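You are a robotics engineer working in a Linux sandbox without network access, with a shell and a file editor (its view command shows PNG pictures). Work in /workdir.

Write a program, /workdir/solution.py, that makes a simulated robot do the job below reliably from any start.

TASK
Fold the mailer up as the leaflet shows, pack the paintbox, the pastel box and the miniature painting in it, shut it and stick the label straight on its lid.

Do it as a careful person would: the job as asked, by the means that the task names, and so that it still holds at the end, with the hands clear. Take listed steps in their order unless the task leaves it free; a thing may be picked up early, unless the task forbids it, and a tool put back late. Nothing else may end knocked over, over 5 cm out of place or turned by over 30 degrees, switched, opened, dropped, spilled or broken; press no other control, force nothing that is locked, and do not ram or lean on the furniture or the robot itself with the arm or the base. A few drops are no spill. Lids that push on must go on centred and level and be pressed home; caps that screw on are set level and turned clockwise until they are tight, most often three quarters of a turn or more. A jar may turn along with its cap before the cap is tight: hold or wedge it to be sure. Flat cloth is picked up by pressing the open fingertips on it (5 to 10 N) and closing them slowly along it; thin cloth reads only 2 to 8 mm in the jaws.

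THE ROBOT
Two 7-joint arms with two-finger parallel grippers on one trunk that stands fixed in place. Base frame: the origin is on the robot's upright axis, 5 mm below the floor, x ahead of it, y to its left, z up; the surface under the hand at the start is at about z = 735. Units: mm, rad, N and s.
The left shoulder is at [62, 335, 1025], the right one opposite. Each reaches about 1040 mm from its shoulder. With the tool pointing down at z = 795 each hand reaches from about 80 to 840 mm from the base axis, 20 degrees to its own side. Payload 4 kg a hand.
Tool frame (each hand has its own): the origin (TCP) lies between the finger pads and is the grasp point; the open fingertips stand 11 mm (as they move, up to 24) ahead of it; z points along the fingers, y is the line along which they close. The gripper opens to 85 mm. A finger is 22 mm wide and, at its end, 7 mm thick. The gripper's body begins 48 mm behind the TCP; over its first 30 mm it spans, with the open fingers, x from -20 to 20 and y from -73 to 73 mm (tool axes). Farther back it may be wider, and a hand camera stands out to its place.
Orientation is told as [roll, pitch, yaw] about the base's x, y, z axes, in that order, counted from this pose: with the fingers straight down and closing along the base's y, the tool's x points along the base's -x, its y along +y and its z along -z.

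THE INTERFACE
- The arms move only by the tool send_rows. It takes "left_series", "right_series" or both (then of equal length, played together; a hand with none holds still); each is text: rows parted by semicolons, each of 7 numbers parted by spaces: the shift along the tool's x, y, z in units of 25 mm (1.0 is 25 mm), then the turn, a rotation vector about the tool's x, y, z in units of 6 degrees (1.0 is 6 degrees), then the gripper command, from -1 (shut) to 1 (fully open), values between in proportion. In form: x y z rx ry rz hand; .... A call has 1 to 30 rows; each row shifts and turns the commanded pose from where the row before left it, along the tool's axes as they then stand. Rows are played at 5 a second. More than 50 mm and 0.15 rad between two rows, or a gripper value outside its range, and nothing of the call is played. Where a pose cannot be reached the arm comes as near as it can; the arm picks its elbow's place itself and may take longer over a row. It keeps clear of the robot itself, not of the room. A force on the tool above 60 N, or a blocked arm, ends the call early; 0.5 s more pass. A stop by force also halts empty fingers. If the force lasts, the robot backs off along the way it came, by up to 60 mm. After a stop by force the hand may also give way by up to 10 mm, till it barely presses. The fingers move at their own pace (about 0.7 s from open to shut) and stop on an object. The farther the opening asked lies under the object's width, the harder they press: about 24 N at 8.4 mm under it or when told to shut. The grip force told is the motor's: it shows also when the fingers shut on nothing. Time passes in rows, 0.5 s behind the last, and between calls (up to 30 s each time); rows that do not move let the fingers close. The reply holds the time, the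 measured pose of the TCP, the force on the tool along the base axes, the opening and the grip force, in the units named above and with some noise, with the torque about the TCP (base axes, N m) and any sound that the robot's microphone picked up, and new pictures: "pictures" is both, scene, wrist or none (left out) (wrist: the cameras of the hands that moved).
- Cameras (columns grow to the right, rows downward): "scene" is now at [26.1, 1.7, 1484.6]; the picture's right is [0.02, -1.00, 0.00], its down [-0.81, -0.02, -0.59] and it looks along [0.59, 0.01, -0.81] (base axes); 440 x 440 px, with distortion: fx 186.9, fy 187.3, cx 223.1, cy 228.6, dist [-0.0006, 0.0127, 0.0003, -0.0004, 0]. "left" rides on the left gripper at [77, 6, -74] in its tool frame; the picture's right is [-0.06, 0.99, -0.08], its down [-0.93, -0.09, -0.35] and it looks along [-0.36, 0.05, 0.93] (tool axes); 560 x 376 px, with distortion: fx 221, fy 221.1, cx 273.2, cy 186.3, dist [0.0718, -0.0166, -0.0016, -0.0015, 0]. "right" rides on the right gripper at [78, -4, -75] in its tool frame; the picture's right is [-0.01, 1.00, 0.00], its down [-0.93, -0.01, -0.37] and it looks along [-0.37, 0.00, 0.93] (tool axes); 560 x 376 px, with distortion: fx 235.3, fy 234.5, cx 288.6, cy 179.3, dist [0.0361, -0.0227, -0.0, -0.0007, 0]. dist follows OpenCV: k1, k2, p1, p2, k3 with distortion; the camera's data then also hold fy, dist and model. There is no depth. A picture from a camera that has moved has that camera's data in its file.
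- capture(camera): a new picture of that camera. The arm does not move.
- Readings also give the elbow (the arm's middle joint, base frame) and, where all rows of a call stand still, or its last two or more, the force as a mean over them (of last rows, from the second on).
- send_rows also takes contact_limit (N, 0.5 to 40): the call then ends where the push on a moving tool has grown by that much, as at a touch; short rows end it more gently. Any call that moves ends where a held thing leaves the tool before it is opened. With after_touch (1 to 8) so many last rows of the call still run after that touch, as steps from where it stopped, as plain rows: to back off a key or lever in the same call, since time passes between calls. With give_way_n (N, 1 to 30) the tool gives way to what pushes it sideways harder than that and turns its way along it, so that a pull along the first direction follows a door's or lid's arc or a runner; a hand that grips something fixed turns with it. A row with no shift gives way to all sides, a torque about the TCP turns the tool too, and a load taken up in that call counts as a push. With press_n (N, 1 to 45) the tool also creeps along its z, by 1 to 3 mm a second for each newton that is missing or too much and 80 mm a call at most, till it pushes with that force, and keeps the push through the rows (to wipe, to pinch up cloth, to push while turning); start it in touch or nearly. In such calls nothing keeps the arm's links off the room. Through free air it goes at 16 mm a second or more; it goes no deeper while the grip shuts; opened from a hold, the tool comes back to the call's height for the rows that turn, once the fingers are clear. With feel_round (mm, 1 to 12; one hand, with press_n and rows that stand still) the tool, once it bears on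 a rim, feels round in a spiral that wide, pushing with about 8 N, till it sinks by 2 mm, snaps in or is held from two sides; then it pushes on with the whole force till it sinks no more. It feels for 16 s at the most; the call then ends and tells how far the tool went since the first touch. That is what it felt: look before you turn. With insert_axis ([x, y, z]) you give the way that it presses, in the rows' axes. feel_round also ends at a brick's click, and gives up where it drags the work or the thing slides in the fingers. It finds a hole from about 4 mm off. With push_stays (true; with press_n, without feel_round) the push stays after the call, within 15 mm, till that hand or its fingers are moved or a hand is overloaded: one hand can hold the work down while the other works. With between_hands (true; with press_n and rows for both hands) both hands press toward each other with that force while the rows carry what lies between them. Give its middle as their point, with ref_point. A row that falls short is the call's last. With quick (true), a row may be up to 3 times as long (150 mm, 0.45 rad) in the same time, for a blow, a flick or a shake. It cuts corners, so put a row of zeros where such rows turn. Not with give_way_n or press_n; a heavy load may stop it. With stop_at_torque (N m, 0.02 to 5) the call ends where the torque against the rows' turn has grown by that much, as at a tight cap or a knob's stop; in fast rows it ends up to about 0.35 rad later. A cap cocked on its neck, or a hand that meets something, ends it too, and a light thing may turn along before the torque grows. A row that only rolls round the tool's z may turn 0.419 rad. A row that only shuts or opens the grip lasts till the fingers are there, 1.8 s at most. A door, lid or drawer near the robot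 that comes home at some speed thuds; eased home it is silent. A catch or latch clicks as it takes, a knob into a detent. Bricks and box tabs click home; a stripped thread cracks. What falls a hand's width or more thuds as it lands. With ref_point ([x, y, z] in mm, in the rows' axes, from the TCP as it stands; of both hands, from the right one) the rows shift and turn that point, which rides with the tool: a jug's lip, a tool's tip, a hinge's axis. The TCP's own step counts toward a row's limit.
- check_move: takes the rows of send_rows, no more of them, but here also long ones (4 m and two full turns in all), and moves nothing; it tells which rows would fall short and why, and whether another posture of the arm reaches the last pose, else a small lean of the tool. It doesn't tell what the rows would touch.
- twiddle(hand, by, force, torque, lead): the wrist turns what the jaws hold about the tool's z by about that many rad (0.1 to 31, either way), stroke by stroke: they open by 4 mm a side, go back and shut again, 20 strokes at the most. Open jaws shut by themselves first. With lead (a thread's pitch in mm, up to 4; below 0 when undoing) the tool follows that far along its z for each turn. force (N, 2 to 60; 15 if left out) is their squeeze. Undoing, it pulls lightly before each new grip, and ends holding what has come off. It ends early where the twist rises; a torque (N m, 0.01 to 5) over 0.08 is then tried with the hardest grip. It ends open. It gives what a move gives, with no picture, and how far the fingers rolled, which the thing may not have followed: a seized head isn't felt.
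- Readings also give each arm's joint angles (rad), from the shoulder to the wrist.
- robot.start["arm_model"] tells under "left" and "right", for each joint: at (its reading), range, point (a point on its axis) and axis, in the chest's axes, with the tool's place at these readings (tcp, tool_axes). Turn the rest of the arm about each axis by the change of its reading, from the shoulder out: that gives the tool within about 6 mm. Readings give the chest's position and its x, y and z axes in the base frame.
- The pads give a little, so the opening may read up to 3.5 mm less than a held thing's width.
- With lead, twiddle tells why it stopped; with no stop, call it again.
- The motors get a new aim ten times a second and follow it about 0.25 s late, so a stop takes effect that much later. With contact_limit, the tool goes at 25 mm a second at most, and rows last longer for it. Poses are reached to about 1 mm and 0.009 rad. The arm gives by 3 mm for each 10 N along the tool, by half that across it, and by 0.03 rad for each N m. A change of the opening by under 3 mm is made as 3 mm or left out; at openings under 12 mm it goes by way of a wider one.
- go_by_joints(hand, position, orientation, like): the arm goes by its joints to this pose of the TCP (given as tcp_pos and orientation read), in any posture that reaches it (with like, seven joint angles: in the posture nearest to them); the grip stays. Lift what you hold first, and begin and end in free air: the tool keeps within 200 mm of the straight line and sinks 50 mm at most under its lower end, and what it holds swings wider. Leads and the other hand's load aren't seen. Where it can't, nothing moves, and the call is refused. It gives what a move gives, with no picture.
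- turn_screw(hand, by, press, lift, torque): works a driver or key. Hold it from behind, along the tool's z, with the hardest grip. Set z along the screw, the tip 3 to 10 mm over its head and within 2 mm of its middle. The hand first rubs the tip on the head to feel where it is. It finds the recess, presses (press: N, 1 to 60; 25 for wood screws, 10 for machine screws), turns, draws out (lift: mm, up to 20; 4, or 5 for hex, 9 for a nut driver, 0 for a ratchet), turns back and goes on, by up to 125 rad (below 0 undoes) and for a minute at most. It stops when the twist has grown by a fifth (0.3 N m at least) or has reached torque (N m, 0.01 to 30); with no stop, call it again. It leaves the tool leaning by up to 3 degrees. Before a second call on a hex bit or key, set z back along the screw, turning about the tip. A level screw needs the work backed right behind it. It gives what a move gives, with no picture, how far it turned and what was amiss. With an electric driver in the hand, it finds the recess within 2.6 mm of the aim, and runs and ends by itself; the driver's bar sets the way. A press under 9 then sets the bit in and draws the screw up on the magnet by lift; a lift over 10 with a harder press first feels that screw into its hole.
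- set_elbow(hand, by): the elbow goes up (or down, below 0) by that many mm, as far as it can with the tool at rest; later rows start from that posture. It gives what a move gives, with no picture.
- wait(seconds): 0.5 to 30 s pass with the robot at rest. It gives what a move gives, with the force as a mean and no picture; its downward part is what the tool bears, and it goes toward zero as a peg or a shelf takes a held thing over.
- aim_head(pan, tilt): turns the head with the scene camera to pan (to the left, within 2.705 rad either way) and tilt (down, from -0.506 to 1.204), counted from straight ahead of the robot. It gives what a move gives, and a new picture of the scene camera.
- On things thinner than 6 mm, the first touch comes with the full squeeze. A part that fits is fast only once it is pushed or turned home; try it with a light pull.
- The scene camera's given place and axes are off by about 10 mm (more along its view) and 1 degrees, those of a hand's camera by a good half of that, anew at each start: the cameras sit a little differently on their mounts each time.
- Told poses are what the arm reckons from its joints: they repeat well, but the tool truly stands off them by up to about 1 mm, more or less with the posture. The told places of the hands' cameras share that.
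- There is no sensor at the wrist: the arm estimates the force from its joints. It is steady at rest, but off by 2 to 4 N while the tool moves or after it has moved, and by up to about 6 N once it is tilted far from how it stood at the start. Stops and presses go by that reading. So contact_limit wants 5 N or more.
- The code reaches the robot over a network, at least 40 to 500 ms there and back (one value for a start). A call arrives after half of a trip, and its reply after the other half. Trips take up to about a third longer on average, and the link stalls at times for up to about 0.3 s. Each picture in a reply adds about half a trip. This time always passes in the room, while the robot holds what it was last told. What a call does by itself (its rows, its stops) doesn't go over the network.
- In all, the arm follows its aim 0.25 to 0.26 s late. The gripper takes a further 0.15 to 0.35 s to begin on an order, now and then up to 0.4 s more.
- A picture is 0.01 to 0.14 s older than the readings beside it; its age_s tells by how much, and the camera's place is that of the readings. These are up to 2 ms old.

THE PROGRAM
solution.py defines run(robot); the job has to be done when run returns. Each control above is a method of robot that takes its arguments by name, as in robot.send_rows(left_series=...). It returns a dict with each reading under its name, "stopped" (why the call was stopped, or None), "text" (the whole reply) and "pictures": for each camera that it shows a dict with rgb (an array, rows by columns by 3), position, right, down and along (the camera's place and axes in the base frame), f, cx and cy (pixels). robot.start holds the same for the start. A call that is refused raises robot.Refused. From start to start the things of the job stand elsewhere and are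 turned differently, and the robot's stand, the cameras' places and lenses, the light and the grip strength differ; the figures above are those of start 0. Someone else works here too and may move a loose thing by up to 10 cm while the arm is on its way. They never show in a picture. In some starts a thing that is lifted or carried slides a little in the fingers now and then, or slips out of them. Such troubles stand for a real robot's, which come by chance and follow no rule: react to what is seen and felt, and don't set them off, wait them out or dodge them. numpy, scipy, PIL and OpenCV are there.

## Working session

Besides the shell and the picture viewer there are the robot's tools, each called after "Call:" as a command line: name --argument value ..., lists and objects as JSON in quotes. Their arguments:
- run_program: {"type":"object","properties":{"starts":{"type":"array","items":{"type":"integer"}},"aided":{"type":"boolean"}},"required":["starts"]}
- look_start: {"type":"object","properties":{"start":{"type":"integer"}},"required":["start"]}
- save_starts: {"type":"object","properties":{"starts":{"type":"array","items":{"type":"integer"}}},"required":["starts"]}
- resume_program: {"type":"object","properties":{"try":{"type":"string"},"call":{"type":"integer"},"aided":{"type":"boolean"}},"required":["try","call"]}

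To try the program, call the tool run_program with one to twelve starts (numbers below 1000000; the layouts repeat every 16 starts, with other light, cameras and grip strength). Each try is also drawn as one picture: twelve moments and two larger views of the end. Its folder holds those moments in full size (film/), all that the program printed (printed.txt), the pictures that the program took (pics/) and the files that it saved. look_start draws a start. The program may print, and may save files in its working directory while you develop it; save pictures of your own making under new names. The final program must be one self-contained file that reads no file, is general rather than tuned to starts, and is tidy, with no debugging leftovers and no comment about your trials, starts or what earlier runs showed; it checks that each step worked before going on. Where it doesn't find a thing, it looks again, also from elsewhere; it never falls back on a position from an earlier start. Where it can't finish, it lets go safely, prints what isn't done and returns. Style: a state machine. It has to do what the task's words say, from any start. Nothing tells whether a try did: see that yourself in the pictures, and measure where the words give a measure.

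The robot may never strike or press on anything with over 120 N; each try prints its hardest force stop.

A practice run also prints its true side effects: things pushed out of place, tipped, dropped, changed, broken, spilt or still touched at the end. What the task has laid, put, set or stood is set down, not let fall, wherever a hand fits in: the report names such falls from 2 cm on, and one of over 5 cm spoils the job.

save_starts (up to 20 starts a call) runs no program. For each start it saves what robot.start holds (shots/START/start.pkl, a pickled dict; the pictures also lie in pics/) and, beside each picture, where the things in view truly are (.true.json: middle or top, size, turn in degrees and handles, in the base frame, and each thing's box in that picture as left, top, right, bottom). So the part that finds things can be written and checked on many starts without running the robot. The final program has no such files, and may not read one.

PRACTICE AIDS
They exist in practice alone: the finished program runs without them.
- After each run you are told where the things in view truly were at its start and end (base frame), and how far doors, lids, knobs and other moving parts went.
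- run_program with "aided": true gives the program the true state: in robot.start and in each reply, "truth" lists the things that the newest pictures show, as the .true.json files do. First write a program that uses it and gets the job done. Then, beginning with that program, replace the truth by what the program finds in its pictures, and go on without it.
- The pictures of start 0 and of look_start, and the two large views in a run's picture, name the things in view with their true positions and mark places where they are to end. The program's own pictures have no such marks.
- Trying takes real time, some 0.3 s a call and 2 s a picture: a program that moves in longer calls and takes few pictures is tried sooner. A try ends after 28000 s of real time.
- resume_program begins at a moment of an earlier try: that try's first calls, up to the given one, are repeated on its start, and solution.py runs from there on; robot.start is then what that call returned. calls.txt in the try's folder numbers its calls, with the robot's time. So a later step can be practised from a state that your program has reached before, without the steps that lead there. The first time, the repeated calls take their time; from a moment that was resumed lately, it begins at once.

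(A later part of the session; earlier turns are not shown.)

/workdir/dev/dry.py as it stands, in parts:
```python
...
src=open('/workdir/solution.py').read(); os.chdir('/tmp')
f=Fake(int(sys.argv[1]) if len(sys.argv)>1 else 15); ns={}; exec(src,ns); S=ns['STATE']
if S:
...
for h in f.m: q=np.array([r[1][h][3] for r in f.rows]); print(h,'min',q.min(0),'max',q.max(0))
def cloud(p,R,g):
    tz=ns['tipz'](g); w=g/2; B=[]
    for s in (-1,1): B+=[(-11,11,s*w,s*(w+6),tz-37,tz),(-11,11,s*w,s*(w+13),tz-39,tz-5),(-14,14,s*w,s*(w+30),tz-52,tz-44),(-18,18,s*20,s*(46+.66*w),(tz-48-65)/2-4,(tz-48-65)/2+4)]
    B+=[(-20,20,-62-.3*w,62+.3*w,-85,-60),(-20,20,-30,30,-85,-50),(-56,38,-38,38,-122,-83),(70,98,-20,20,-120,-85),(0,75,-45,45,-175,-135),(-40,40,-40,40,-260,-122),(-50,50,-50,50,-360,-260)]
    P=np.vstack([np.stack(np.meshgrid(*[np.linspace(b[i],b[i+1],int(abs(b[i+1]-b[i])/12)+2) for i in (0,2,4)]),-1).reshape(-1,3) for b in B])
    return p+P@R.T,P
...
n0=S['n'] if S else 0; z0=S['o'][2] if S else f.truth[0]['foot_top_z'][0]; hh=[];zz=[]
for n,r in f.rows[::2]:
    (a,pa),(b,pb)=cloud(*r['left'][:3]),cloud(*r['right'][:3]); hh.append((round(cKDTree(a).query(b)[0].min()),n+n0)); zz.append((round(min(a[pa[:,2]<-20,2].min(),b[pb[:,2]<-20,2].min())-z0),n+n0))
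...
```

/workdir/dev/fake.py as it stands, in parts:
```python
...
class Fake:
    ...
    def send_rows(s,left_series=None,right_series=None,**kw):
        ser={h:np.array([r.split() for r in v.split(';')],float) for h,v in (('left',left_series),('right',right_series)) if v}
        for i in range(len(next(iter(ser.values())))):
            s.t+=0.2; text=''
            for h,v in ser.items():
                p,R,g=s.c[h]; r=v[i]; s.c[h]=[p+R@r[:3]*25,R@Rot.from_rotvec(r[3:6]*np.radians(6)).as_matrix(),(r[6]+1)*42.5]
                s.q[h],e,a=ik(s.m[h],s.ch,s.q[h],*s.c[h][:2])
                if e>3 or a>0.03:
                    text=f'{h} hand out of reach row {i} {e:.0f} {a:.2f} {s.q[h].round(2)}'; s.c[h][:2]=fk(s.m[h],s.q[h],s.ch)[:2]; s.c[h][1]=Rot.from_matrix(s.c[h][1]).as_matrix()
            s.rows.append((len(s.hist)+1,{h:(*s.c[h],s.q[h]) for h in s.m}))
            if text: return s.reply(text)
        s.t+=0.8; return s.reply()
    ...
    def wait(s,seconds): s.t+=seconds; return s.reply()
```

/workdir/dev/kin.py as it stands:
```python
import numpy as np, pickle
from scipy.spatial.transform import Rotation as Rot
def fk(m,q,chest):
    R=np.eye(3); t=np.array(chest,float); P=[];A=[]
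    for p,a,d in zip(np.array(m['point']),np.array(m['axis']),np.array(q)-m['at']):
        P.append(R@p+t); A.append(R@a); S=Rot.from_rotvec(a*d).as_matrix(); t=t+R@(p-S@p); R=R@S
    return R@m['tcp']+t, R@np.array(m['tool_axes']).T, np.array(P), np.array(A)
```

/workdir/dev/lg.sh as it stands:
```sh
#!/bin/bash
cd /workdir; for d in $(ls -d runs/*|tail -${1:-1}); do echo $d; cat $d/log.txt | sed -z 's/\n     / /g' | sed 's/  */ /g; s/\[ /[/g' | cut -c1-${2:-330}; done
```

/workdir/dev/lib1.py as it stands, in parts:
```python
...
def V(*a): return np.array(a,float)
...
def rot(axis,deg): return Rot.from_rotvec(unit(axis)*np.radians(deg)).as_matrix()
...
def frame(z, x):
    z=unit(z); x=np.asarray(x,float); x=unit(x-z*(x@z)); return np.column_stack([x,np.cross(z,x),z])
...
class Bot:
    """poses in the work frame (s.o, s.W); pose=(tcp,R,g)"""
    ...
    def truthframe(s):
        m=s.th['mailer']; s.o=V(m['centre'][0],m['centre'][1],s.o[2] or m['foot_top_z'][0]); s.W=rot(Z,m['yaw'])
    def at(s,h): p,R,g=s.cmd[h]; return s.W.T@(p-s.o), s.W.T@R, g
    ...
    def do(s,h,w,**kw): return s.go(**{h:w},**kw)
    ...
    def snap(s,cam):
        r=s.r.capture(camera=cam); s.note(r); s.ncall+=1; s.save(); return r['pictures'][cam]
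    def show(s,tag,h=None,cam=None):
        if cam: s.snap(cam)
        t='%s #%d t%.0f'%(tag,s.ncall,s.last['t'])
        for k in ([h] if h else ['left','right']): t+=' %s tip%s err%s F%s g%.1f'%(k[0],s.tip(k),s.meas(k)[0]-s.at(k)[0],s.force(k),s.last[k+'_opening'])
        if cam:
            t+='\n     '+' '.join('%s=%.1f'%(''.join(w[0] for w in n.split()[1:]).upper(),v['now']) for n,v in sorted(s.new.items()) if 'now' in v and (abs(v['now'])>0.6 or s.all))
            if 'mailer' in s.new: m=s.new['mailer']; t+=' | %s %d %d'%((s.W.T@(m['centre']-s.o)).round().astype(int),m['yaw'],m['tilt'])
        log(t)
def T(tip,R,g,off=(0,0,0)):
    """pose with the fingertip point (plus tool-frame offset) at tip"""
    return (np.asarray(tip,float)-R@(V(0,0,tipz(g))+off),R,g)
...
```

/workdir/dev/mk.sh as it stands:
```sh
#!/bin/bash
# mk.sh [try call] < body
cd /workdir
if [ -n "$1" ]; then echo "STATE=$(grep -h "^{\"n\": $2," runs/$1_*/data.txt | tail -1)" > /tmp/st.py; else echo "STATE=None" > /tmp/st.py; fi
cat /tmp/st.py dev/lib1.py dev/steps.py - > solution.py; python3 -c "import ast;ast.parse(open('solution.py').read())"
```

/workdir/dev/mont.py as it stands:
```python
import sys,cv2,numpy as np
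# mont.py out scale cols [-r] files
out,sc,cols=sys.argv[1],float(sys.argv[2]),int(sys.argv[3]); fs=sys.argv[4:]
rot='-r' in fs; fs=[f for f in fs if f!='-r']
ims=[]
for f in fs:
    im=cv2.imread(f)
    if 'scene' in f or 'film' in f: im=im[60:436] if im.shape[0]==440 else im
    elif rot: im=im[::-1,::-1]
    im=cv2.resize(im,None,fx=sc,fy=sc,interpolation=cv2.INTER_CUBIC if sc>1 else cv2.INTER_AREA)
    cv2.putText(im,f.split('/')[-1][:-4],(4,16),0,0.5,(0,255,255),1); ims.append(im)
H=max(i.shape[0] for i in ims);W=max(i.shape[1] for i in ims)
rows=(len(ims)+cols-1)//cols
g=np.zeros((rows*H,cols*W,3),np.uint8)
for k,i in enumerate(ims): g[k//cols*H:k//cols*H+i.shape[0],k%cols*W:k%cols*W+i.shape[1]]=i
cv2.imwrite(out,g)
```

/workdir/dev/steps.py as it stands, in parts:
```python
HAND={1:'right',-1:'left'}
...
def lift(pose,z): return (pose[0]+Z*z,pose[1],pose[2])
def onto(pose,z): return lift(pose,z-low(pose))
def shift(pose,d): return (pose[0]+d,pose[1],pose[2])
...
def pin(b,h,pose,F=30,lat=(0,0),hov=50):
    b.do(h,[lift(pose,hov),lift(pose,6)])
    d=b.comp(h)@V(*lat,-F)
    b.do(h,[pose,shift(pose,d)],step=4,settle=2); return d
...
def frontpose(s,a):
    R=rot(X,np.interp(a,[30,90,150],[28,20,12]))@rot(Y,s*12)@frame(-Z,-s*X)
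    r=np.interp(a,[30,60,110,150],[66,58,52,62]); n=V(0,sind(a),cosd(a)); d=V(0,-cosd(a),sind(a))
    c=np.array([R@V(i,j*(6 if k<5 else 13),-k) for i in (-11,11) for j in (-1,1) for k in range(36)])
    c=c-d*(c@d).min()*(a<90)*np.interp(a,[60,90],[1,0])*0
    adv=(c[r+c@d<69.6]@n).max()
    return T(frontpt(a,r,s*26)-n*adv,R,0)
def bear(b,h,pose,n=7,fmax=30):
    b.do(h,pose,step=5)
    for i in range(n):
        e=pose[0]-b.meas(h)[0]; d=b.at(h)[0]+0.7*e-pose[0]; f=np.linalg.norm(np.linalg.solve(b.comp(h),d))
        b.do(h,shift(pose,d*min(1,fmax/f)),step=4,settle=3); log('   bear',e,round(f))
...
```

View /workdir/runs/029_start15/film.png

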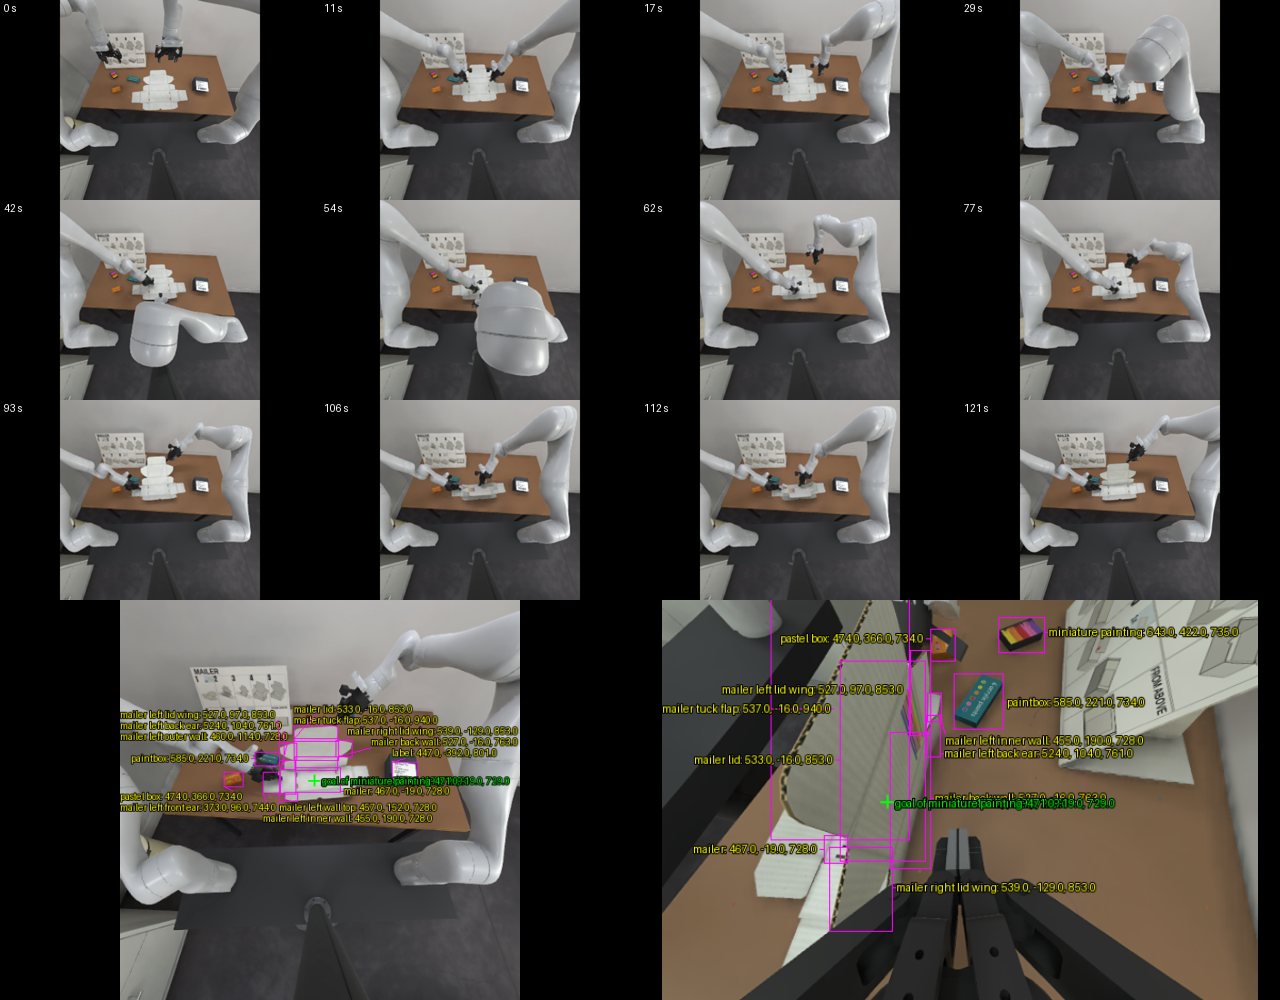

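View /workdir/pics/a.png

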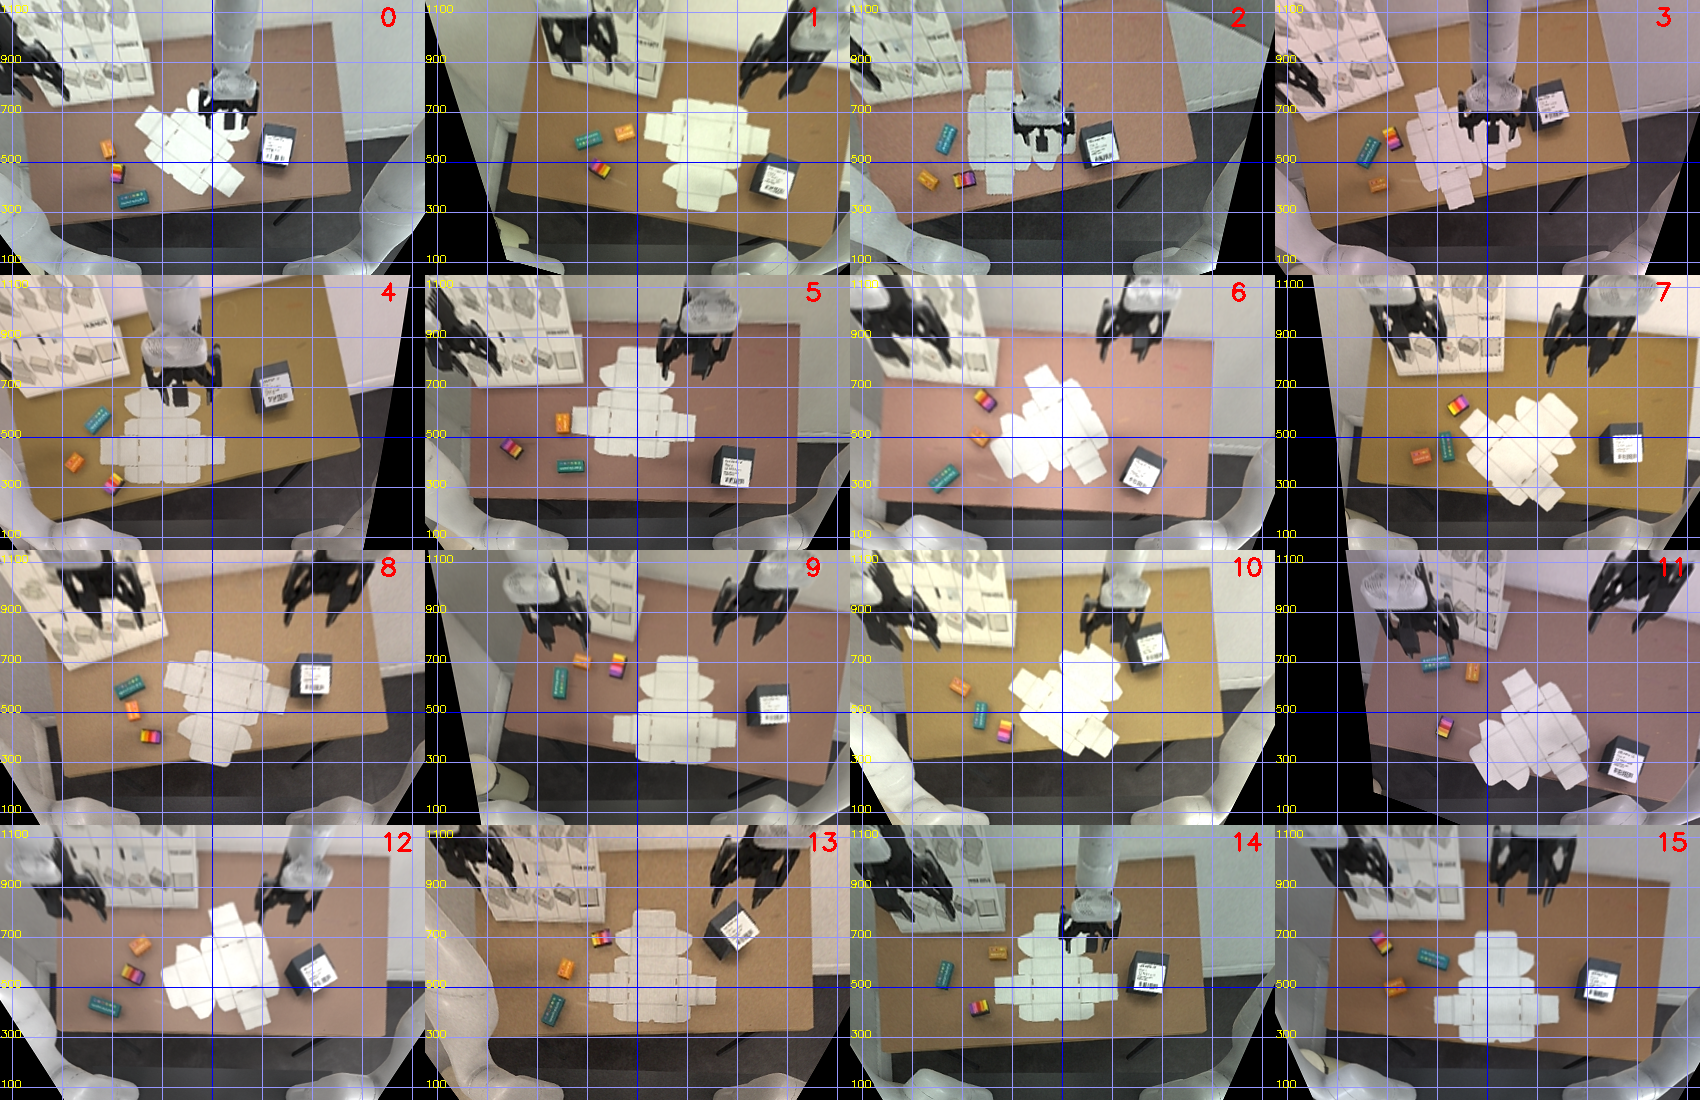

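```bash
cd /workdir && dev/mk.sh 029 60 <<'E'
def run(robot):
    b=Bot(robot); s=1; M,P=HAND[s],HAND[-s]
    b.snap(P); b.truthframe()
    b.do(M,[shift(b.at(M),V(30,0,110))])
    f0=frontpose(s,30)
    b.do(M,[shift(f0,V(60,-20,270)),shift(f0,V(0,-15,60)),shift(f0,V(0,-15,0))]); b.show('pre',None,P)
    b.do(M,[frontpose(s,a) for a in range(30,91,10)],step=10,settle=1); b.show('f90',None,P)
    b.do(M,[frontpose(s,a) for a in range(100,139,9)],step=10,settle=1); b.show('f136',None,P)
    bear(b,M,frontpose(s,149)); b.show('f149',M,P)
    b.do(M,[frontpose(s,a) for a in range(140,69,-10)],step=20); b.do(M,lift(b.at(M),90)); b.show('rel',M,P); b.show('rel',M,M)
E
python3 dev/dry.py
```

```text
 t 27.999999999999975
left min [-0.55  1.06 -0.69  2.   -0.39  0.31  0.48] max [-0.55  1.06 -0.69  2.   -0.39  0.31  0.48]
right min [-2.05 -0.99 -2.55  0.94 -0.59 -0.76 -1.14] max [ 0.1   0.88 -0.23  2.53  2.06  1.56  1.9 ]
hand-hand (144, 70) body-table (8, 62)
```

```bash
cd /workdir && sed -i 's/R=rot(X,np.interp(a,\[30,90,150\],\[28,20,12\]))@rot(Y,s\*12)@frame(-Z,-s\*X)/R=rot(X,np.interp(a,[30,90,150],[28,20,12]))@frame(-Z,-s*X)/' dev/steps.py && dev/mk.sh 029 60 <<'E'
def run(robot):
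    b=Bot(robot); s=1; M,P=HAND[s],HAND[-s]
    b.snap(P); b.truthframe()
    b.do(M,[shift(b.at(M),V(30,0,110))])
    f0=frontpose(s,30)
    b.do(M,[T(V(60,-100,290),frame(-Z,-X),0),shift(f0,V(0,-15,60)),shift(f0,V(0,-15,0))]); b.show('pre',None,P)
    b.do(M,[frontpose(s,a) for a in range(30,91,10)],step=10,settle=1); b.show('f90',None,P)
    b.do(M,[frontpose(s,a) for a in range(100,139,9)],step=10,settle=1); b.show('f136',None,P)
    bear(b,M,frontpose(s,149)); b.show('f149',M,P)
    b.do(M,[frontpose(s,a) for a in range(140,69,-10)],step=20); b.do(M,lift(b.at(M),90)); b.show('rel',M,P); b.show('rel',M,M)
E
python3 dev/dry.py
```

```text
 t 27.999999999999975
left min [-0.55  1.06 -0.69  2.   -0.39  0.31  0.48] max [-0.55  1.06 -0.69  2.   -0.39  0.31  0.48]
right min [-0.12  0.21 -0.25  0.94 -0.59 -0.61 -1.66] max [1.84 0.88 1.29 2.37 2.41 1.56 1.9 ]
hand-hand (113, 70) body-table (8, 62)
```

Call:
resume_program --try "029_start15" --call 60 --aided true

```text
start 15: the program ran to its end; ended at 154 s after 21 calls; force stops 0; side effects: art box left side is still touched; art box left roll is still touched; picture: runs/030_start15/film.png
truly, at the start (base frame, mm): mailer middle [397.0, -26.0, 728.0], turned -89.0 degrees; paintbox middle [585.0, 221.0, 734.0], turned -107.0 degrees; mailer inside top [401.0, -26.0, 729.0], turned -89.0 degrees; pastel box middle [474.0, 366.0, 734.0], turned -70.0 degrees; miniature painting middle [643.0, 422.0, 735.0], turned 37.0 degrees; label middle [447.0, -392.0, 801.0], turned -101.0 degrees; mailer left inner wall middle [394.0, 183.0, 728.0], turned to 0.0 degrees (shut 90.0, open 0.0); leaflet middle [837.0, 313.0, 859.0], turned -89.0 degrees; mailer left lid wing middle [579.0, 90.0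, 728.0], turned to 0.0 degrees (shut 90.0, open 0.0); mailer left back ear middle [486.0, 96.0, 728.0], turned to 0.0 degrees (shut 90.0, open 0.0); mailer left wall top middle [394.0, 146.0, 728.0], turned to 0.0 degrees (shut 90.0, open 0.0); mailer back wall middle [490.0, -25.0, 728.0], turned to -0.0 degrees (shut 90.0, open 0.0); mailer right back ear middle [490.0, -145.0, 728.0], turned to 0.0 degrees (shut 90.0, open 0.0); mailer right outer wall middle [399.0, -160.0, 728.0], turned to -0.0 degrees (shut 90.0, open 0.0); mailer left outer wall middle [395.0, 107.0, 728.0], turned to -0.0 degrees (shut 90.0, open 0.0); mailer lid middle [581.0, -23.0, 728.0], turned to -0.0 degrees (shut 90.0, open 0.0)
truly, at the end (base frame, mm): mailer middle [471.0, -19.0, 728.0], turned -86.0 degrees; paintbox middle [585.0, 221.0, 734.0], turned -107.0 degrees; mailer inside top [475.0, -19.0, 729.0], turned -86.0 degrees; pastel box middle [474.0, 366.0, 734.0], turned -70.0 degrees; label middle [447.0, -392.0, 801.0], turned -101.0 degrees; mailer left wall top middle [458.0, 152.0, 728.0], turned to -0.2 degrees (shut 90.0, open 0.0); mailer left inner wall middle [455.0, 190.0, 728.0], turned to 0.3 degrees (shut 90.0, open 0.0); mailer left outer wall middle [461.0, 114.0, 728.0], turned to -0.0 degrees (shut 90.0, open 0.0); mailer left back ear middle [526.0, 106.0, 761.0], turned to -8.4 degrees (shut 90.0, open 0.0); mailer left front ear middle [398.0, 96.0, 761.0], turned to -10.4 degrees (shut 90.0, open 0.0); mailer front wall middle [411.0, -24.0, 762.0], turned to 87.0 degrees (shut 90.0, open 0.0); mailer left lid wing middle [529.0, 98.0, 853.0], turned to 0.0 degrees (shut 90.0, open 0.0); mailer right front ear middle [416.0, -144.0, 761.0], turned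 to -10.4 degrees (shut 90.0, open 0.0); mailer lid middle [538.0, -14.0, 853.0], turned to 1.4 degrees (shut 90.0, open 0.0); mailer back wall middle [531.0, -15.0, 763.0], turned to 85.0 degrees (shut 90.0, open 0.0); mailer tuck flap middle [543.0, -14.0, 940.0], turned to 1.1 degrees (shut 90.0, open 0.0)
truly, parts that move: mailer left inner wall turns from 90 (shut) to 0 (open) degrees: 0 at the start, 0 to 0.3 on the way, 0.3 at the end; mailer left lid wing turns from 90 (shut) to 0 (open) degrees: 0 at the start, 0 to 0 on the way, 0 at the end; mailer left back ear turns from 90 (shut) to 0 (open) degrees: 0 at the start, -8.4 to 0 on the way, -8.4 at the end; mailer left wall top turns from 90 (shut) to 0 (open) degrees: 0 at the start, -0.2 to 0.1 on the way, -0.2 at the end; mailer back wall turns from 90 (shut) to 0 (open) degrees: -0 at the start, -0 to 145.8 on the way, 85 at the end; mailer right back ear turns from 90 (shut) to 0 (open) degrees: 0 at the start, -22 to 0 on the way, -8.4 at the end; mailer right outer wall turns from 90 (shut) to 0 (open) degrees: -0 at the start, -0 to 0.3 on the way, 0 at the end; mailer left outer wall turns from 90 (shut) to 0 (open) degrees: -0 at the start, -0 to 0.4 on the way, -0 at the end
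```

```bash
cd /workdir && dev/lg.sh
```

```text
runs/030_start15
pre #64 t129 l tip[-160.7 6.8 4.9] err[0.9 0.4 17. ] F[0.3 -1.3 39.9] g0.0 r tip[26.8 -138.6 18.6] err[0.9 0.6 0.5] F[0.2 1.9 -0.7] g0.0 BW=85.5 FW=28.6 LBE=-8.4 | [0 0 2] -87 0
f90 #66 t133 l tip[-160.7 7. 4.9] err[0.9 0.5 17. ] F[0.4 -1.3 39.8] g0.0 r tip[27. -70.6 55.4] err[1.1 -1.1 -0.6] F[-0.7 -2.7 -0.9] g0.0 BW=85.3 FW=86.3 LBE=-8.4 | [1 1 2] -87 0
f136 #68 t137 l tip[-160.7 7. 4.9] err[0.9 0.5 17. ] F[0.6 -1.3 39.8] g0.0 r tip[27. -18.8 46.1] err[1.1 -0.2 0.7] F[-1.8 -1.8 1.8] g0.0 BW=85.3 FW=133.8 LBE=-8.4 L=1.4 | [1 1 2] -87 0
 bear [-1.1 4.8 -3.3] 10
 bear [-1. 0.7 -0.1] 12
 bear [-1.1 0.1 0.6] 12
 bear [-1. -0.2 0.9] 11
 bear [-1.1 -0.3 1. ] 10
 bear [-0.5 -0.7 0.8] 9
 bear [-0.4 -0.6 0.5] 9
f149 #77 t149 r tip[26.4 -5.9 35.7] err[4.7 -2.2 -0.9] F[3.3 -4.2 3.6] g0.0 BW=85.0 FW=146.3 LBE=-8.4 LFE=-23.7 L=1.4 RFE=-23.7 | [0 4 2] -86 0
rel #80 t153 r tip[27.3 -90.2 140.1] err[1.4 0.2 0.2] F[-1.3 1.4 -0.3] g0.0 BW=85.0 FW=87.0 LBE=-8.4 LFE=-10.4 L=1.4 RFE=-10.4 | [0 4 2] -86 0
rel #81 t153 r tip[27.3 -90.2 140.1] err[1.4 0.2 0.2] F[-1.3 1.4 -0.3] g0.0 BW=85.0 FW=87.0 LBE=-8.4 LFE=-10.4 L=1.4 RFE=-10.4 | [0 4 2] -86 0
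```

```bash
cd /workdir; for r in 015 016; do cat runs/${r}_start13/log.txt 2>/dev/null | sed -z 's/\n     / /g' | sed 's/  */ /g; s/\[ /[/g' | cut -c1-260 | tail -14; cat runs/${r}_start13/printed.txt | cut -c1-260| tail -14; done
```

```text
a8 #13 t21 r tip[252.8 -13.1 10.6] err[3. -0.5 -0.5] F[5.7 -0.5 1. ] g43.9 RIW=5.9 ROW=1.8 RWT=6.0 | [1. 1. 1.3] -90.0 0
[238.6 -35.1 2.8]
B #15 t23 r tip[256. -15.1 10.8] err[3.4 -0.8 -0.2] F[6.2 0.4 0.4] g43.6 RIW=8.0 RWT=8.0 | [1. 1. 1.3] -90.0 0
B2 #17 t26 r tip[251.4 -15.2 3.1] err[0.7 -2.2 0.2] F[2.3 -3.7 2.2] g44.4 RIW=5.1 ROW=4.3 RWT=5.3 | [-1. 3. 1.3] -90.0 0
in #19 t28 r tip[241.2 -0.2 7.9] err[-0.4 -0.2 0.4] F[1.6 -1.9 1.6] g43.9 RIW=4.8 ROW=7.2 RWT=5.2 | [-1. 5. 1.3] -88.0 0
in #21 t30 r tip[222.9 -0.6 10.7] err[0.2 -0.6 0.5] F[0.7 -1.9 -0.2] g43.9 RIW=6.1 ROW=10.3 RWT=6.6 | [-1. 5. 1.3] -88.0 0
in #23 t33 r tip[203.9 -0.9 16.3] err[5.9 -0.8 2. ] F[11.6 -5.9 5.2] g45.1 RIW=21.6 RWT=23.4 | [-1. 5. 1.3] -88.0 0
in #25 t36 r tip[179.5 0.2 24.3] err[0.5 0.1 0.7] F[1.6 -0.6 -0.3] g43.9 RIW=16.0 ROW=17.7 RWT=26.4 | [-4. 6. 1.3] -88.0 0
in #27 t39 r tip[160.6 -0.9 37.2] err[-0. -0.9 0.1] F[1.8 -0. 1.5] g43.9 RIW=16.2 ROW=40.0 RWT=25.0 | [-4. 6. 1.3] -88.0 0
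in #29 t42 r tip[141.2 -0.4 45.2] err[0.2 -0.4 0.2] F[1.3 -0.6 0.7] g43.9 RIW=13.2 ROW=63.6 RWT=20.5 | [-4. 6. 1.3] -88.0 0
out #31 t44 r tip[150.7 -0.8 39.9] err[-0.3 -0.8 -0.1] F[0.9 -0.9 1.4] g43.9 RIW=13.1 ROW=59.3 RWT=19.9 | [-4. 6. 1.3] -88.0 0
out #33 t46 r tip[170.7 -0.7 35.5] err[-0.3 -0.7 0.5] F[0.5 -0.8 0.2] g43.9 RIW=12.1 ROW=52.5 RWT=18.0 | [-4. 6. 1.3] -88.0 0
out #35 t50 r tip[201.2 -0.9 30.1] err[0.2 -0.9 0.1] F[0.4 -1.8 0.5] g43.9 RIW=10.2 ROW=40.8 RWT=15.2 | [-4. 6. 1.3] -88.0 0
out #37 t53 r tip[241.5 -0.3 30.6] err[0.4 -0.3 0.6] F[-1.4 -1.1 0.7] g43.9 RIW=8.1 ROW=29.6 RWT=11.9 | [-4. 6. 1.3] -88.0 0
wait20 #1 t53 r tip[244.8 -14.8 30.6] err[0. 0. 0.] F[-1.4 -1.1 0.6] g43.9 RIW=8.1 ROW=29.6 RWT=11.9 | [0. 0. 1.3] -88.0 0
a90 #3 t78 r tip[110.3 -0.7 51.2] err[-0.2 -0.7 -0.2] F[1.7 -1.5 2.3] g43.9 RIW=17.1 ROW=39.2 RWT=121.5 | [0. 0. 1.3] -88.0 0
 rel #6 t84 r tip[245. -0.5 35.2] err[-0.9 -0.5 0.3] F[-0.6 -0.6 0.7] g43.9 RIW=9.0 ROW=22.6 RWT=68.0 | [0. 0. 1.3] -88.0 0
a90 #8 t88 r tip[110.2 -0.3 51.1] err[-0.2 -0.3 -0.3] F[0.7 -1.9 1.3] g43.9 RIW=15.7 ROW=37.6 RWT=122.8 | [0. 0. 1.3] -88.0 0
 rel #11 t114 r tip[245. 0.2 34.8] err[-0.9 0.2 -0.1] F[-1. -1.1 0.6] g43.9 RIW=9.0 ROW=22.6 RWT=73.0 | [1. -0. 1.3] -88.0 0
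a110 #13 t119 r tip[92.7 -1. 48.8] err[-0.5 -1. -0.1] F[0.8 -1.5 0.6] g43.9 RIW=15.8 ROW=38.4 RWT=125.3 | [1. -0. 1.3] -88.0 0
 rel #16 t124 r tip[245.5 -0.3 34.6] err[-0.5 -0.3 -0.3] F[-0.1 -0.3 0.7] g43.9 RIW=9.1 ROW=22.6 RWT=74.2 | [1. -0. 1.3] -88.0 0
a130 #18 t130 r tip[77.5 -0.3 40.5] err[-0.4 -0.3 -0.2] F[0.5 -0.3 1.8] g43.9 RIW=16.2 ROW=38.0 RWT=132.4 | [1. -0. 1.3] -88.0 0
 rel #21 t136 r tip[244.9 -0.5 35.3] err[-1. -0.5 0.4] F[0.2 -0.4 -0.3] g43.9 RIW=9.1 ROW=22.6 RWT=77.0 | [1. -0. 1.3] -88.0 0
a150 #23 t141 r tip[65.9 -1.1 27.1] err[-0.4 -1.1 -0.6] F[-0.2 -1.4 0.9] g43.9 RIW=8.4 ROW=30.4 RWT=78.4 | [1. -0. 1.3] -88.0 0
 rel #26 t147 r tip[245.4 -0.4 35.1] err[-0.5 -0.4 0.2] F[-0.4 -0.5 0.7] g43.9 RIW=2.1 RWT=22.7 | [1. -0. 1.3] -88.0 0
wait30 #27 t147 r tip[245.4 -0.4 35.1] err[-0.5 -0.4 0.2] F[-0.4 -0.5 0.7] g43.9 RIW=2.1 RWT=22.7 | [1. -0. 1.3] -88.0 0
wait30 #28 t147 r tip[245.4 -0.4 35.1] err[-0.5 -0.4 0.2] F[-0.4 -0.5 0.7] g43.9 RIW=2.1 RWT=22.7 | [1. -0. 1.3] -88.0 0
```

```bash
cd /workdir && cat >> dev/steps.py <<'E'

# ---- card model: name: (parent, hinge point, outward direction, outline) in the flat blank's frame
def _panels():
    P={'base':(None,(0,0),(0,1),[(-98,-57.5),(98,-57.5),(98,57.5),(-98,57.5)]),
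       'front':('base',(0,-57.5),(0,-1),[(95,-57.5),(-95,-57.5),(-95,-127.1),(95,-127.1)]),
       'back':('base',(0,57.5),(0,1),[(-95,57.5),(95,57.5),(95,127.7),(-95,127.7)]),
       'lid':('back',(0,127.7),(0,1),[(-87,127.7),(87,127.7),(87,239),(-87,239)]),
       'tuck':('lid',(0,239),(0,1),[(-83,239),(83,239),(83,281),(77,297),(61,303),(-61,303),(-77,297),(-83,281)])}
    for s in (1,-1):
        m=lambda pts,t=1:[(s*x,t*y) for x,y in pts]
        for t,w in ((-1,'front'),(1,'back')): P['ear',s,t]=(w,(s*95,0),(s,0),m([(95,61),(149,61),(149,112),(125,125),(95,126)],t))
        P['wing',s]=('lid',(s*87,0),(s,0),m([(87,130),(100,131),(120,143),(135,160),(148,180),(148,215),(87,232)]))
        P['outer',s]=('base',(s*98,0),(s,0),m([(98,-59),(168,-59),(168,59),(98,59)]))
        P['top',s]=(('outer',s),(s*168,0),(s,0),m([(168,-56),(175,-55),(175,55),(168,56)]))
        P['inner',s]=(('top',s),(s*175,0),(s,0),m([(175,-55),(243.5,-52),(243.5,52),(175,55)]))
    return P
PANELS=_panels(); CARD={}
def placed(ang):
    out={None:(np.eye(3),V(0,0,1.5))}
    for k,(par,h,d,_) in PANELS.items():
        R,t=out[par]; S=rot(V(d[1],-d[0],0),ang.get(k) or 0); h=V(*h,0); out[k]=(R@S,t+R@(h-S@h))
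    return out
FINGER=np.array([V(i,j*(6 if k<5 else 13),-k) for i in (-11,0,11) for j in (-1,0,1) for k in range(40)])
def sidetool(s,lean,yaw=0): return rot(Z,-s*yaw)@rot(Y,s*lean)@frame(-Z,-Y)
def earpose(s,t,e,wall,gap=0):
    R=sidetool(s,55,np.interp(e,[40,150],[0,22])*(t>0))
    Q,o=placed({'front':wall,'back':wall,('ear',s,t):e})['ear',s,t]
    c=FINGER@R.T@Q+V(s*(95+38),t*(57.5+33),0)
    adv=c[s*c[:,0]<149,2].max()
    return T(o+Q@V(s*(95+38),t*(57.5+33),-1.5-adv-gap),R,0)
def basepin(s,xy,lean=30): return onto(T(V(*xy,0),sidetool(s,lean),0),3)
def ears(b,s,top=150,dwell=10):
    M,P=HAND[s],HAND[-s]
    for t,w in ((1,'back'),(-1,'front')):
        CARD['ear',s,t]=-10
        p0=earpose(s,t,-10,CARD[w],10)
        b.do(M,[shift(p0,V(s*50,0,30)),shift(p0,V(s*35,0,0)),p0]); b.show('pre',M,M)
        CARD['ear',s,t]=None
        b.do(M,[earpose(s,t,e,CARD[w]) for e in np.linspace(-10,top,17)],step=10,settle=1); b.show('ear',M,M); wait(b,dwell)
        b.do(M,[earpose(s,t,e,CARD[w]) for e in np.linspace(top,70,6)]+[shift(earpose(s,t,70,CARD[w]),V(s*65,0,20))],step=20); b.show('rel',M,M)
        CARD['ear',s,t]=88
E
python3 - <<'E'
import re
s=open('/workdir/dev/fake.py').read()
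s=s.replace("{h:(*s.c[h],s.q[h]) for h in s.m}))","{h:(*s.c[h],s.q[h]) for h in s.m},dict(s.card)))")
open('/workdir/dev/fake.py','w').write(s)
s=open('/workdir/dev/dry.py').read()
s=s.replace("S=ns['STATE']","S=ns['STATE']; f.card=ns['CARD']").replace("def cloud(p,R,g):","def cloud(p,R,g,sp=12):").replace("/12)+2)","/sp)+2)")
s+='''
import cv2
if S:
    o,W=np.array(S['o']),np.array(S['W']); DT={}
    for k,v in ns['PANELS'].items():
        m=np.ones((800,800),np.uint8); cv2.fillPoly(m,[np.round(np.array(v[3])+400).astype(np.int32)],0); DT[k]=cv2.distanceTransform(m,cv2.DIST_L2,5)
    worst={}
    for n,r,card in f.rows:
        if not card: continue
        pl=ns['placed'](card)
        for h in r:
            a,pa=cloud(*r[h][:3],sp=5); a=(a-o)@W; keep=(a[:,2]<280)&(abs(a[:,0])<270); a=a[keep]; pa=pa[keep]
            for k,v in ns['PANELS'].items():
                j=k; act=False
                while j: act|=(j in card and card[j] is None); j=ns['PANELS'][j][0]
                if act or k=='base': continue
                c=(a-pl[k][1])@pl[k][0]; m=(abs(c[:,2])<12)&(abs(c[:,:2])<390).all(1); c=c[m]
                if not len(c): continue
                d=np.hypot(DT[k][(c[:,1]+400.5).astype(int),(c[:,0]+400.5).astype(int)],np.maximum(abs(c[:,2])-1.5,0)); i=d.argmin()
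                if d[i]<worst.get((n+n0,h[0],k),(8,))[0]: worst[n+n0,h[0],k]=(round(float(d[i]),1),pa[m][i].round().tolist())
    for k,v in worst.items(): print('near',k,v)
'''
s=s.replace("for n,r in f.rows[::2]:","for n,r,_ in f.rows[::2]:")
open('/workdir/dev/dry.py','w').write(s)
E
dev/mk.sh 030 81 <<'E'
def run(robot):
    b=Bot(robot); s=1; M,P=HAND[s],HAND[-s]
    b.do(P,[lift(b.at(P),40)],step=10)
    CARD.update(front=87,back=85,lid=1)
    b.snap(M); b.truthframe()
    b.do(M,[lift(b.at(M),30),T(V(200,-50,150),sidetool(s,10,-45),0),T(V(220,0,100),sidetool(s,55),0)])
    p=basepin(-s,(-s*30,-10))
    b.do(P,[lift(b.at(P),60),T(V(-200,-20,150),frame(-Z,X),0),shift(p,V(-s*120,0,100))])
    pin(b,P,p,35); b.show('pin',P,M); b.truthframe()
    ears(b,s)
E
python3 dev/dry.py
```

```text
 t 56.200000000000074
left min [-0.67  0.49 -1.25  1.81 -0.43  0.18  0.37] max [-0.1   1.06 -0.64  2.07  0.98  0.93  2.19]
right min [-1.14  0.2  -1.33  1.47 -0.39 -0.14  0.74] max [1.63 1.55 0.85 2.22 0.69 1.19 3.05]
hand-hand (91, 91) body-table (18, 82)
near (87, 'l', ('ear', -1, -1)) (6.5, [38.0, 38.0, -83.0])
near (89, 'l', ('ear', -1, -1)) (6.5, [38.0, 38.0, -83.0])
near (91, 'l', ('ear', -1, -1)) (6.5, [38.0, 38.0, -83.0])
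near (91, 'r', ('wing', 1)) (6.7, [-56.0, 38.0, -83.0])
near (94, 'l', ('ear', -1, -1)) (6.5, [38.0, 38.0, -83.0])
near (94, 'r', ('wing', 1)) (6.7, [-56.0, 38.0, -83.0])
near (96, 'l', ('ear', -1, -1)) (6.5, [38.0, 38.0, -83.0])
near (98, 'l', ('ear', -1, -1)) (6.5, [38.0, 38.0, -83.0])
near (101, 'l', ('ear', -1, -1)) (6.5, [38.0, 38.0, -83.0])
```

Call:
resume_program --try "030_start15" --call 81 --aided true

```text
start 15: the program ran to its end; ended at 216 s after 21 calls; force stops 1, the hardest at 60 N; side effects: art box is still touched; picture: runs/031_start15/film.png
truly, at the start (base frame, mm): mailer middle [397.0, -26.0, 728.0], turned -89.0 degrees; paintbox middle [585.0, 221.0, 734.0], turned -107.0 degrees; mailer inside top [401.0, -26.0, 729.0], turned -89.0 degrees; pastel box middle [474.0, 366.0, 734.0], turned -70.0 degrees; miniature painting middle [643.0, 422.0, 735.0], turned 37.0 degrees; label middle [447.0, -392.0, 801.0], turned -101.0 degrees; mailer left inner wall middle [394.0, 183.0, 728.0], turned to 0.0 degrees (shut 90.0, open 0.0); leaflet middle [837.0, 313.0, 859.0], turned -89.0 degrees; mailer left lid wing middle [579.0, 90.0, 728.0], turned to 0.0 degrees (shut 90.0, open 0.0); mailer left back ear middle [486.0, 96.0, 728.0], turned to 0.0 degrees (shut 90.0, open 0.0); mailer left wall top middle [394.0, 146.0, 728.0], turned to 0.0 degrees (shut 90.0, open 0.0); mailer back wall middle [490.0, -25.0, 728.0], turned to -0.0 degrees (shut 90.0, open 0.0); mailer right back ear middle [490.0, -145.0, 728.0], turned to 0.0 degrees (shut 90.0, open 0.0); mailer right outer wall middle [399.0, -160.0, 728.0], turned to -0.0 degrees (shut 90.0, open 0.0); mailer left outer wall middle [395.0, 107.0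, 728.0], turned to -0.0 degrees (shut 90.0, open 0.0); mailer lid middle [581.0, -23.0, 728.0], turned to -0.0 degrees (shut 90.0, open 0.0)
truly, at the end (base frame, mm): mailer middle [490.0, -4.0, 728.0], turned -71.0 degrees; paintbox middle [585.0, 221.0, 734.0], turned -107.0 degrees; mailer inside top [494.0, -3.0, 729.0], turned -71.0 degrees; pastel box middle [474.0, 366.0, 734.0], turned -70.0 degrees; miniature painting middle [643.0, 422.0, 735.0], turned 37.0 degrees; label middle [447.0, -392.0, 801.0], turned -101.0 degrees; mailer front wall middle [434.0, -24.0, 762.0], turned to 87.0 degrees (shut 90.0, open 0.0); mailer right front ear middle [476.0, -137.0, 761.0], turned to 3.8 degrees (shut 90.0, open 0.0); mailer back wall middle [555.0, 19.0, 761.0], turned to 71.4 degrees (shut 90.0, open 0.0); mailer left front ear middle [390.0, 88.0, 761.0], turned to -10.4 degrees (shut 90.0, open 0.0); mailer left outer wall middle [446.0, 122.0, 728.0], turned to 0.2 degrees (shut 90.0, open 0.0); mailer left back ear middle [518.0, 133.0, 758.0], turned to -8.4 degrees (shut 90.0, open 0.0); mailer right inner wall middle [560.0, -202.0, 728.0], turned to 0.0 degrees (shut 90.0, open 0.0); mailer right wall top middle [547.0, -166.0, 728.0], turned to 0.7 degrees (shut 90.0, open 0.0); mailer left wall top middle [433.0, 158.0, 728.0], turned to 0.0 degrees (shut 90.0, open 0.0); mailer right outer wall middle [534.0, -130.0, 728.0], turned to -0.0 degrees (shut 90.0, open 0.0)
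truly, parts that move: mailer left inner wall turns from 90 (shut) to 0 (open) degrees: 0 at the start, 0 to 0.3 on the way, 0.3 at the end; mailer left lid wing turns from 90 (shut) to 0 (open) degrees: 0 at the start, 0 to 0 on the way, 0 at the end; mailer left back ear turns from 90 (shut) to 0 (open) degrees: 0 at the start, -8.4 to 0 on the way, -8.4 at the end; mailer left wall top turns from 90 (shut) to 0 (open) degrees: 0 at the start, -0.2 to 0 on the way, 0 at the end; mailer back wall turns from 90 (shut) to 0 (open) degrees: -0 at the start, -0 to 85.5 on the way, 71.4 at the end; mailer right back ear turns from 90 (shut) to 0 (open) degrees: 0 at the start, -8.4 to 142.5 on the way, 84.6 at the end; mailer right outer wall turns from 90 (shut) to 0 (open) degrees: -0 at the start, -0 to -0 on the way, -0 at the end; mailer left outer wall turns from 90 (shut) to 0 (open) degrees: -0 at the start, -0 to 0.3 on the way, 0.2 at the end
```

```bash
cd /workdir && dev/lg.sh
```

```text
runs/031_start15
pin #88 t173 l tip[-31.5 -10.1 3.4] err[3.1 4.2 15.7] F[-0.5 1.7 27.3] g0.0 BW=84.8 FW=87.0 LBE=-8.4 LFE=-10.4 L=1.3 | [0 1 2] -86 0
pre #90 t176 r tip[129.3 94. 31.1] err[1.8 -0.2 -0.4] F[-0.2 -0.7 -0.3] g0.0 BW=84.8 FW=87.0 LBE=-8.4 LFE=-10.4 RBE=-8.4 | [0 0 2] -86 0
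ear #92 t182 r tip[69.2 32.7 36.3] err[1.8 0.3 -0.5] F[0.2 0.8 0.2] g0.0 BW=70.7 FW=86.8 LBE=-8.4 LFE=-10.4 RBE=142.4 RFE=-10.4 | [0 -4 2] -87 0
rel #95 t195 r tip[182.9 29. 56.7] err[0.8 0.9 -0.6] F[-0.1 -0.6 -2. ] g0.0 BW=70.6 FW=86.8 LBE=-8.4 LFE=-10.4 RBE=84.7 | [0 -4 2] -87 0
pre #97 t197 r tip[129.3 -92.5 32.2] err[1.5 -0.1 -0.5] F[-0.2 0. -0.6] g0.0 BW=70.6 FW=86.8 LBE=-8.4 LFE=-10.4 RBE=84.7 RFE=-10.4 | [0 -4 2] -87 0
 # 98 ['stopped in row 17 (left hand): the force on the tool passed its limit at 60 N (the readings are from after the stop); the commanded pose is now the measured one']
ear #99 t202 r tip[83.5 -24.8 37.4] err[0. 0. 0.] F[0.2 -0.3 0.8] g0.0 BW=71.3 FW=100.0 LBE=-8.4 LFE=-10.4 RBE=84.6 RFE=3.6 RWT=0.7 | [-12 17 2] -73 0
rel #102 t216 r tip[181.3 -26.3 56.3] err[0.2 0.3 0.1] F[-0. 0.8 0.5] g0.0 BW=71.4 FW=87.0 LBE=-8.4 LFE=-10.4 RFE=3.8 RWT=0.7 | [-13 20 2] -71 0
```

```bash
cd /workdir && ls runs/031_start15/pics/*.png runs/031_start15/film; python3 dev/mont.py pics/b.png 1 2 $(ls runs/031_start15/pics/*.png | sed -n '3p;4p;6p;7p')
```

```text
runs/031_start15/pics/108_right.png
runs/031_start15/pics/110_right.png
runs/031_start15/pics/117_right.png
runs/031_start15/pics/119_right.png
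runs/031_start15/pics/121_right.png
runs/031_start15/pics/125_right.png
runs/031_start15/pics/127_right.png
runs/031_start15/pics/129_right.png
runs/031_start15/pics/133_right.png

runs/031_start15/film:
00_120s.png
01_129s.png
02_137s.png
03_137s.png
04_145s.png
05_153s.png
06_163s.png
07_173s.png
08_193s.png
09_193s.png
10_213s.png
11_216s.png
```

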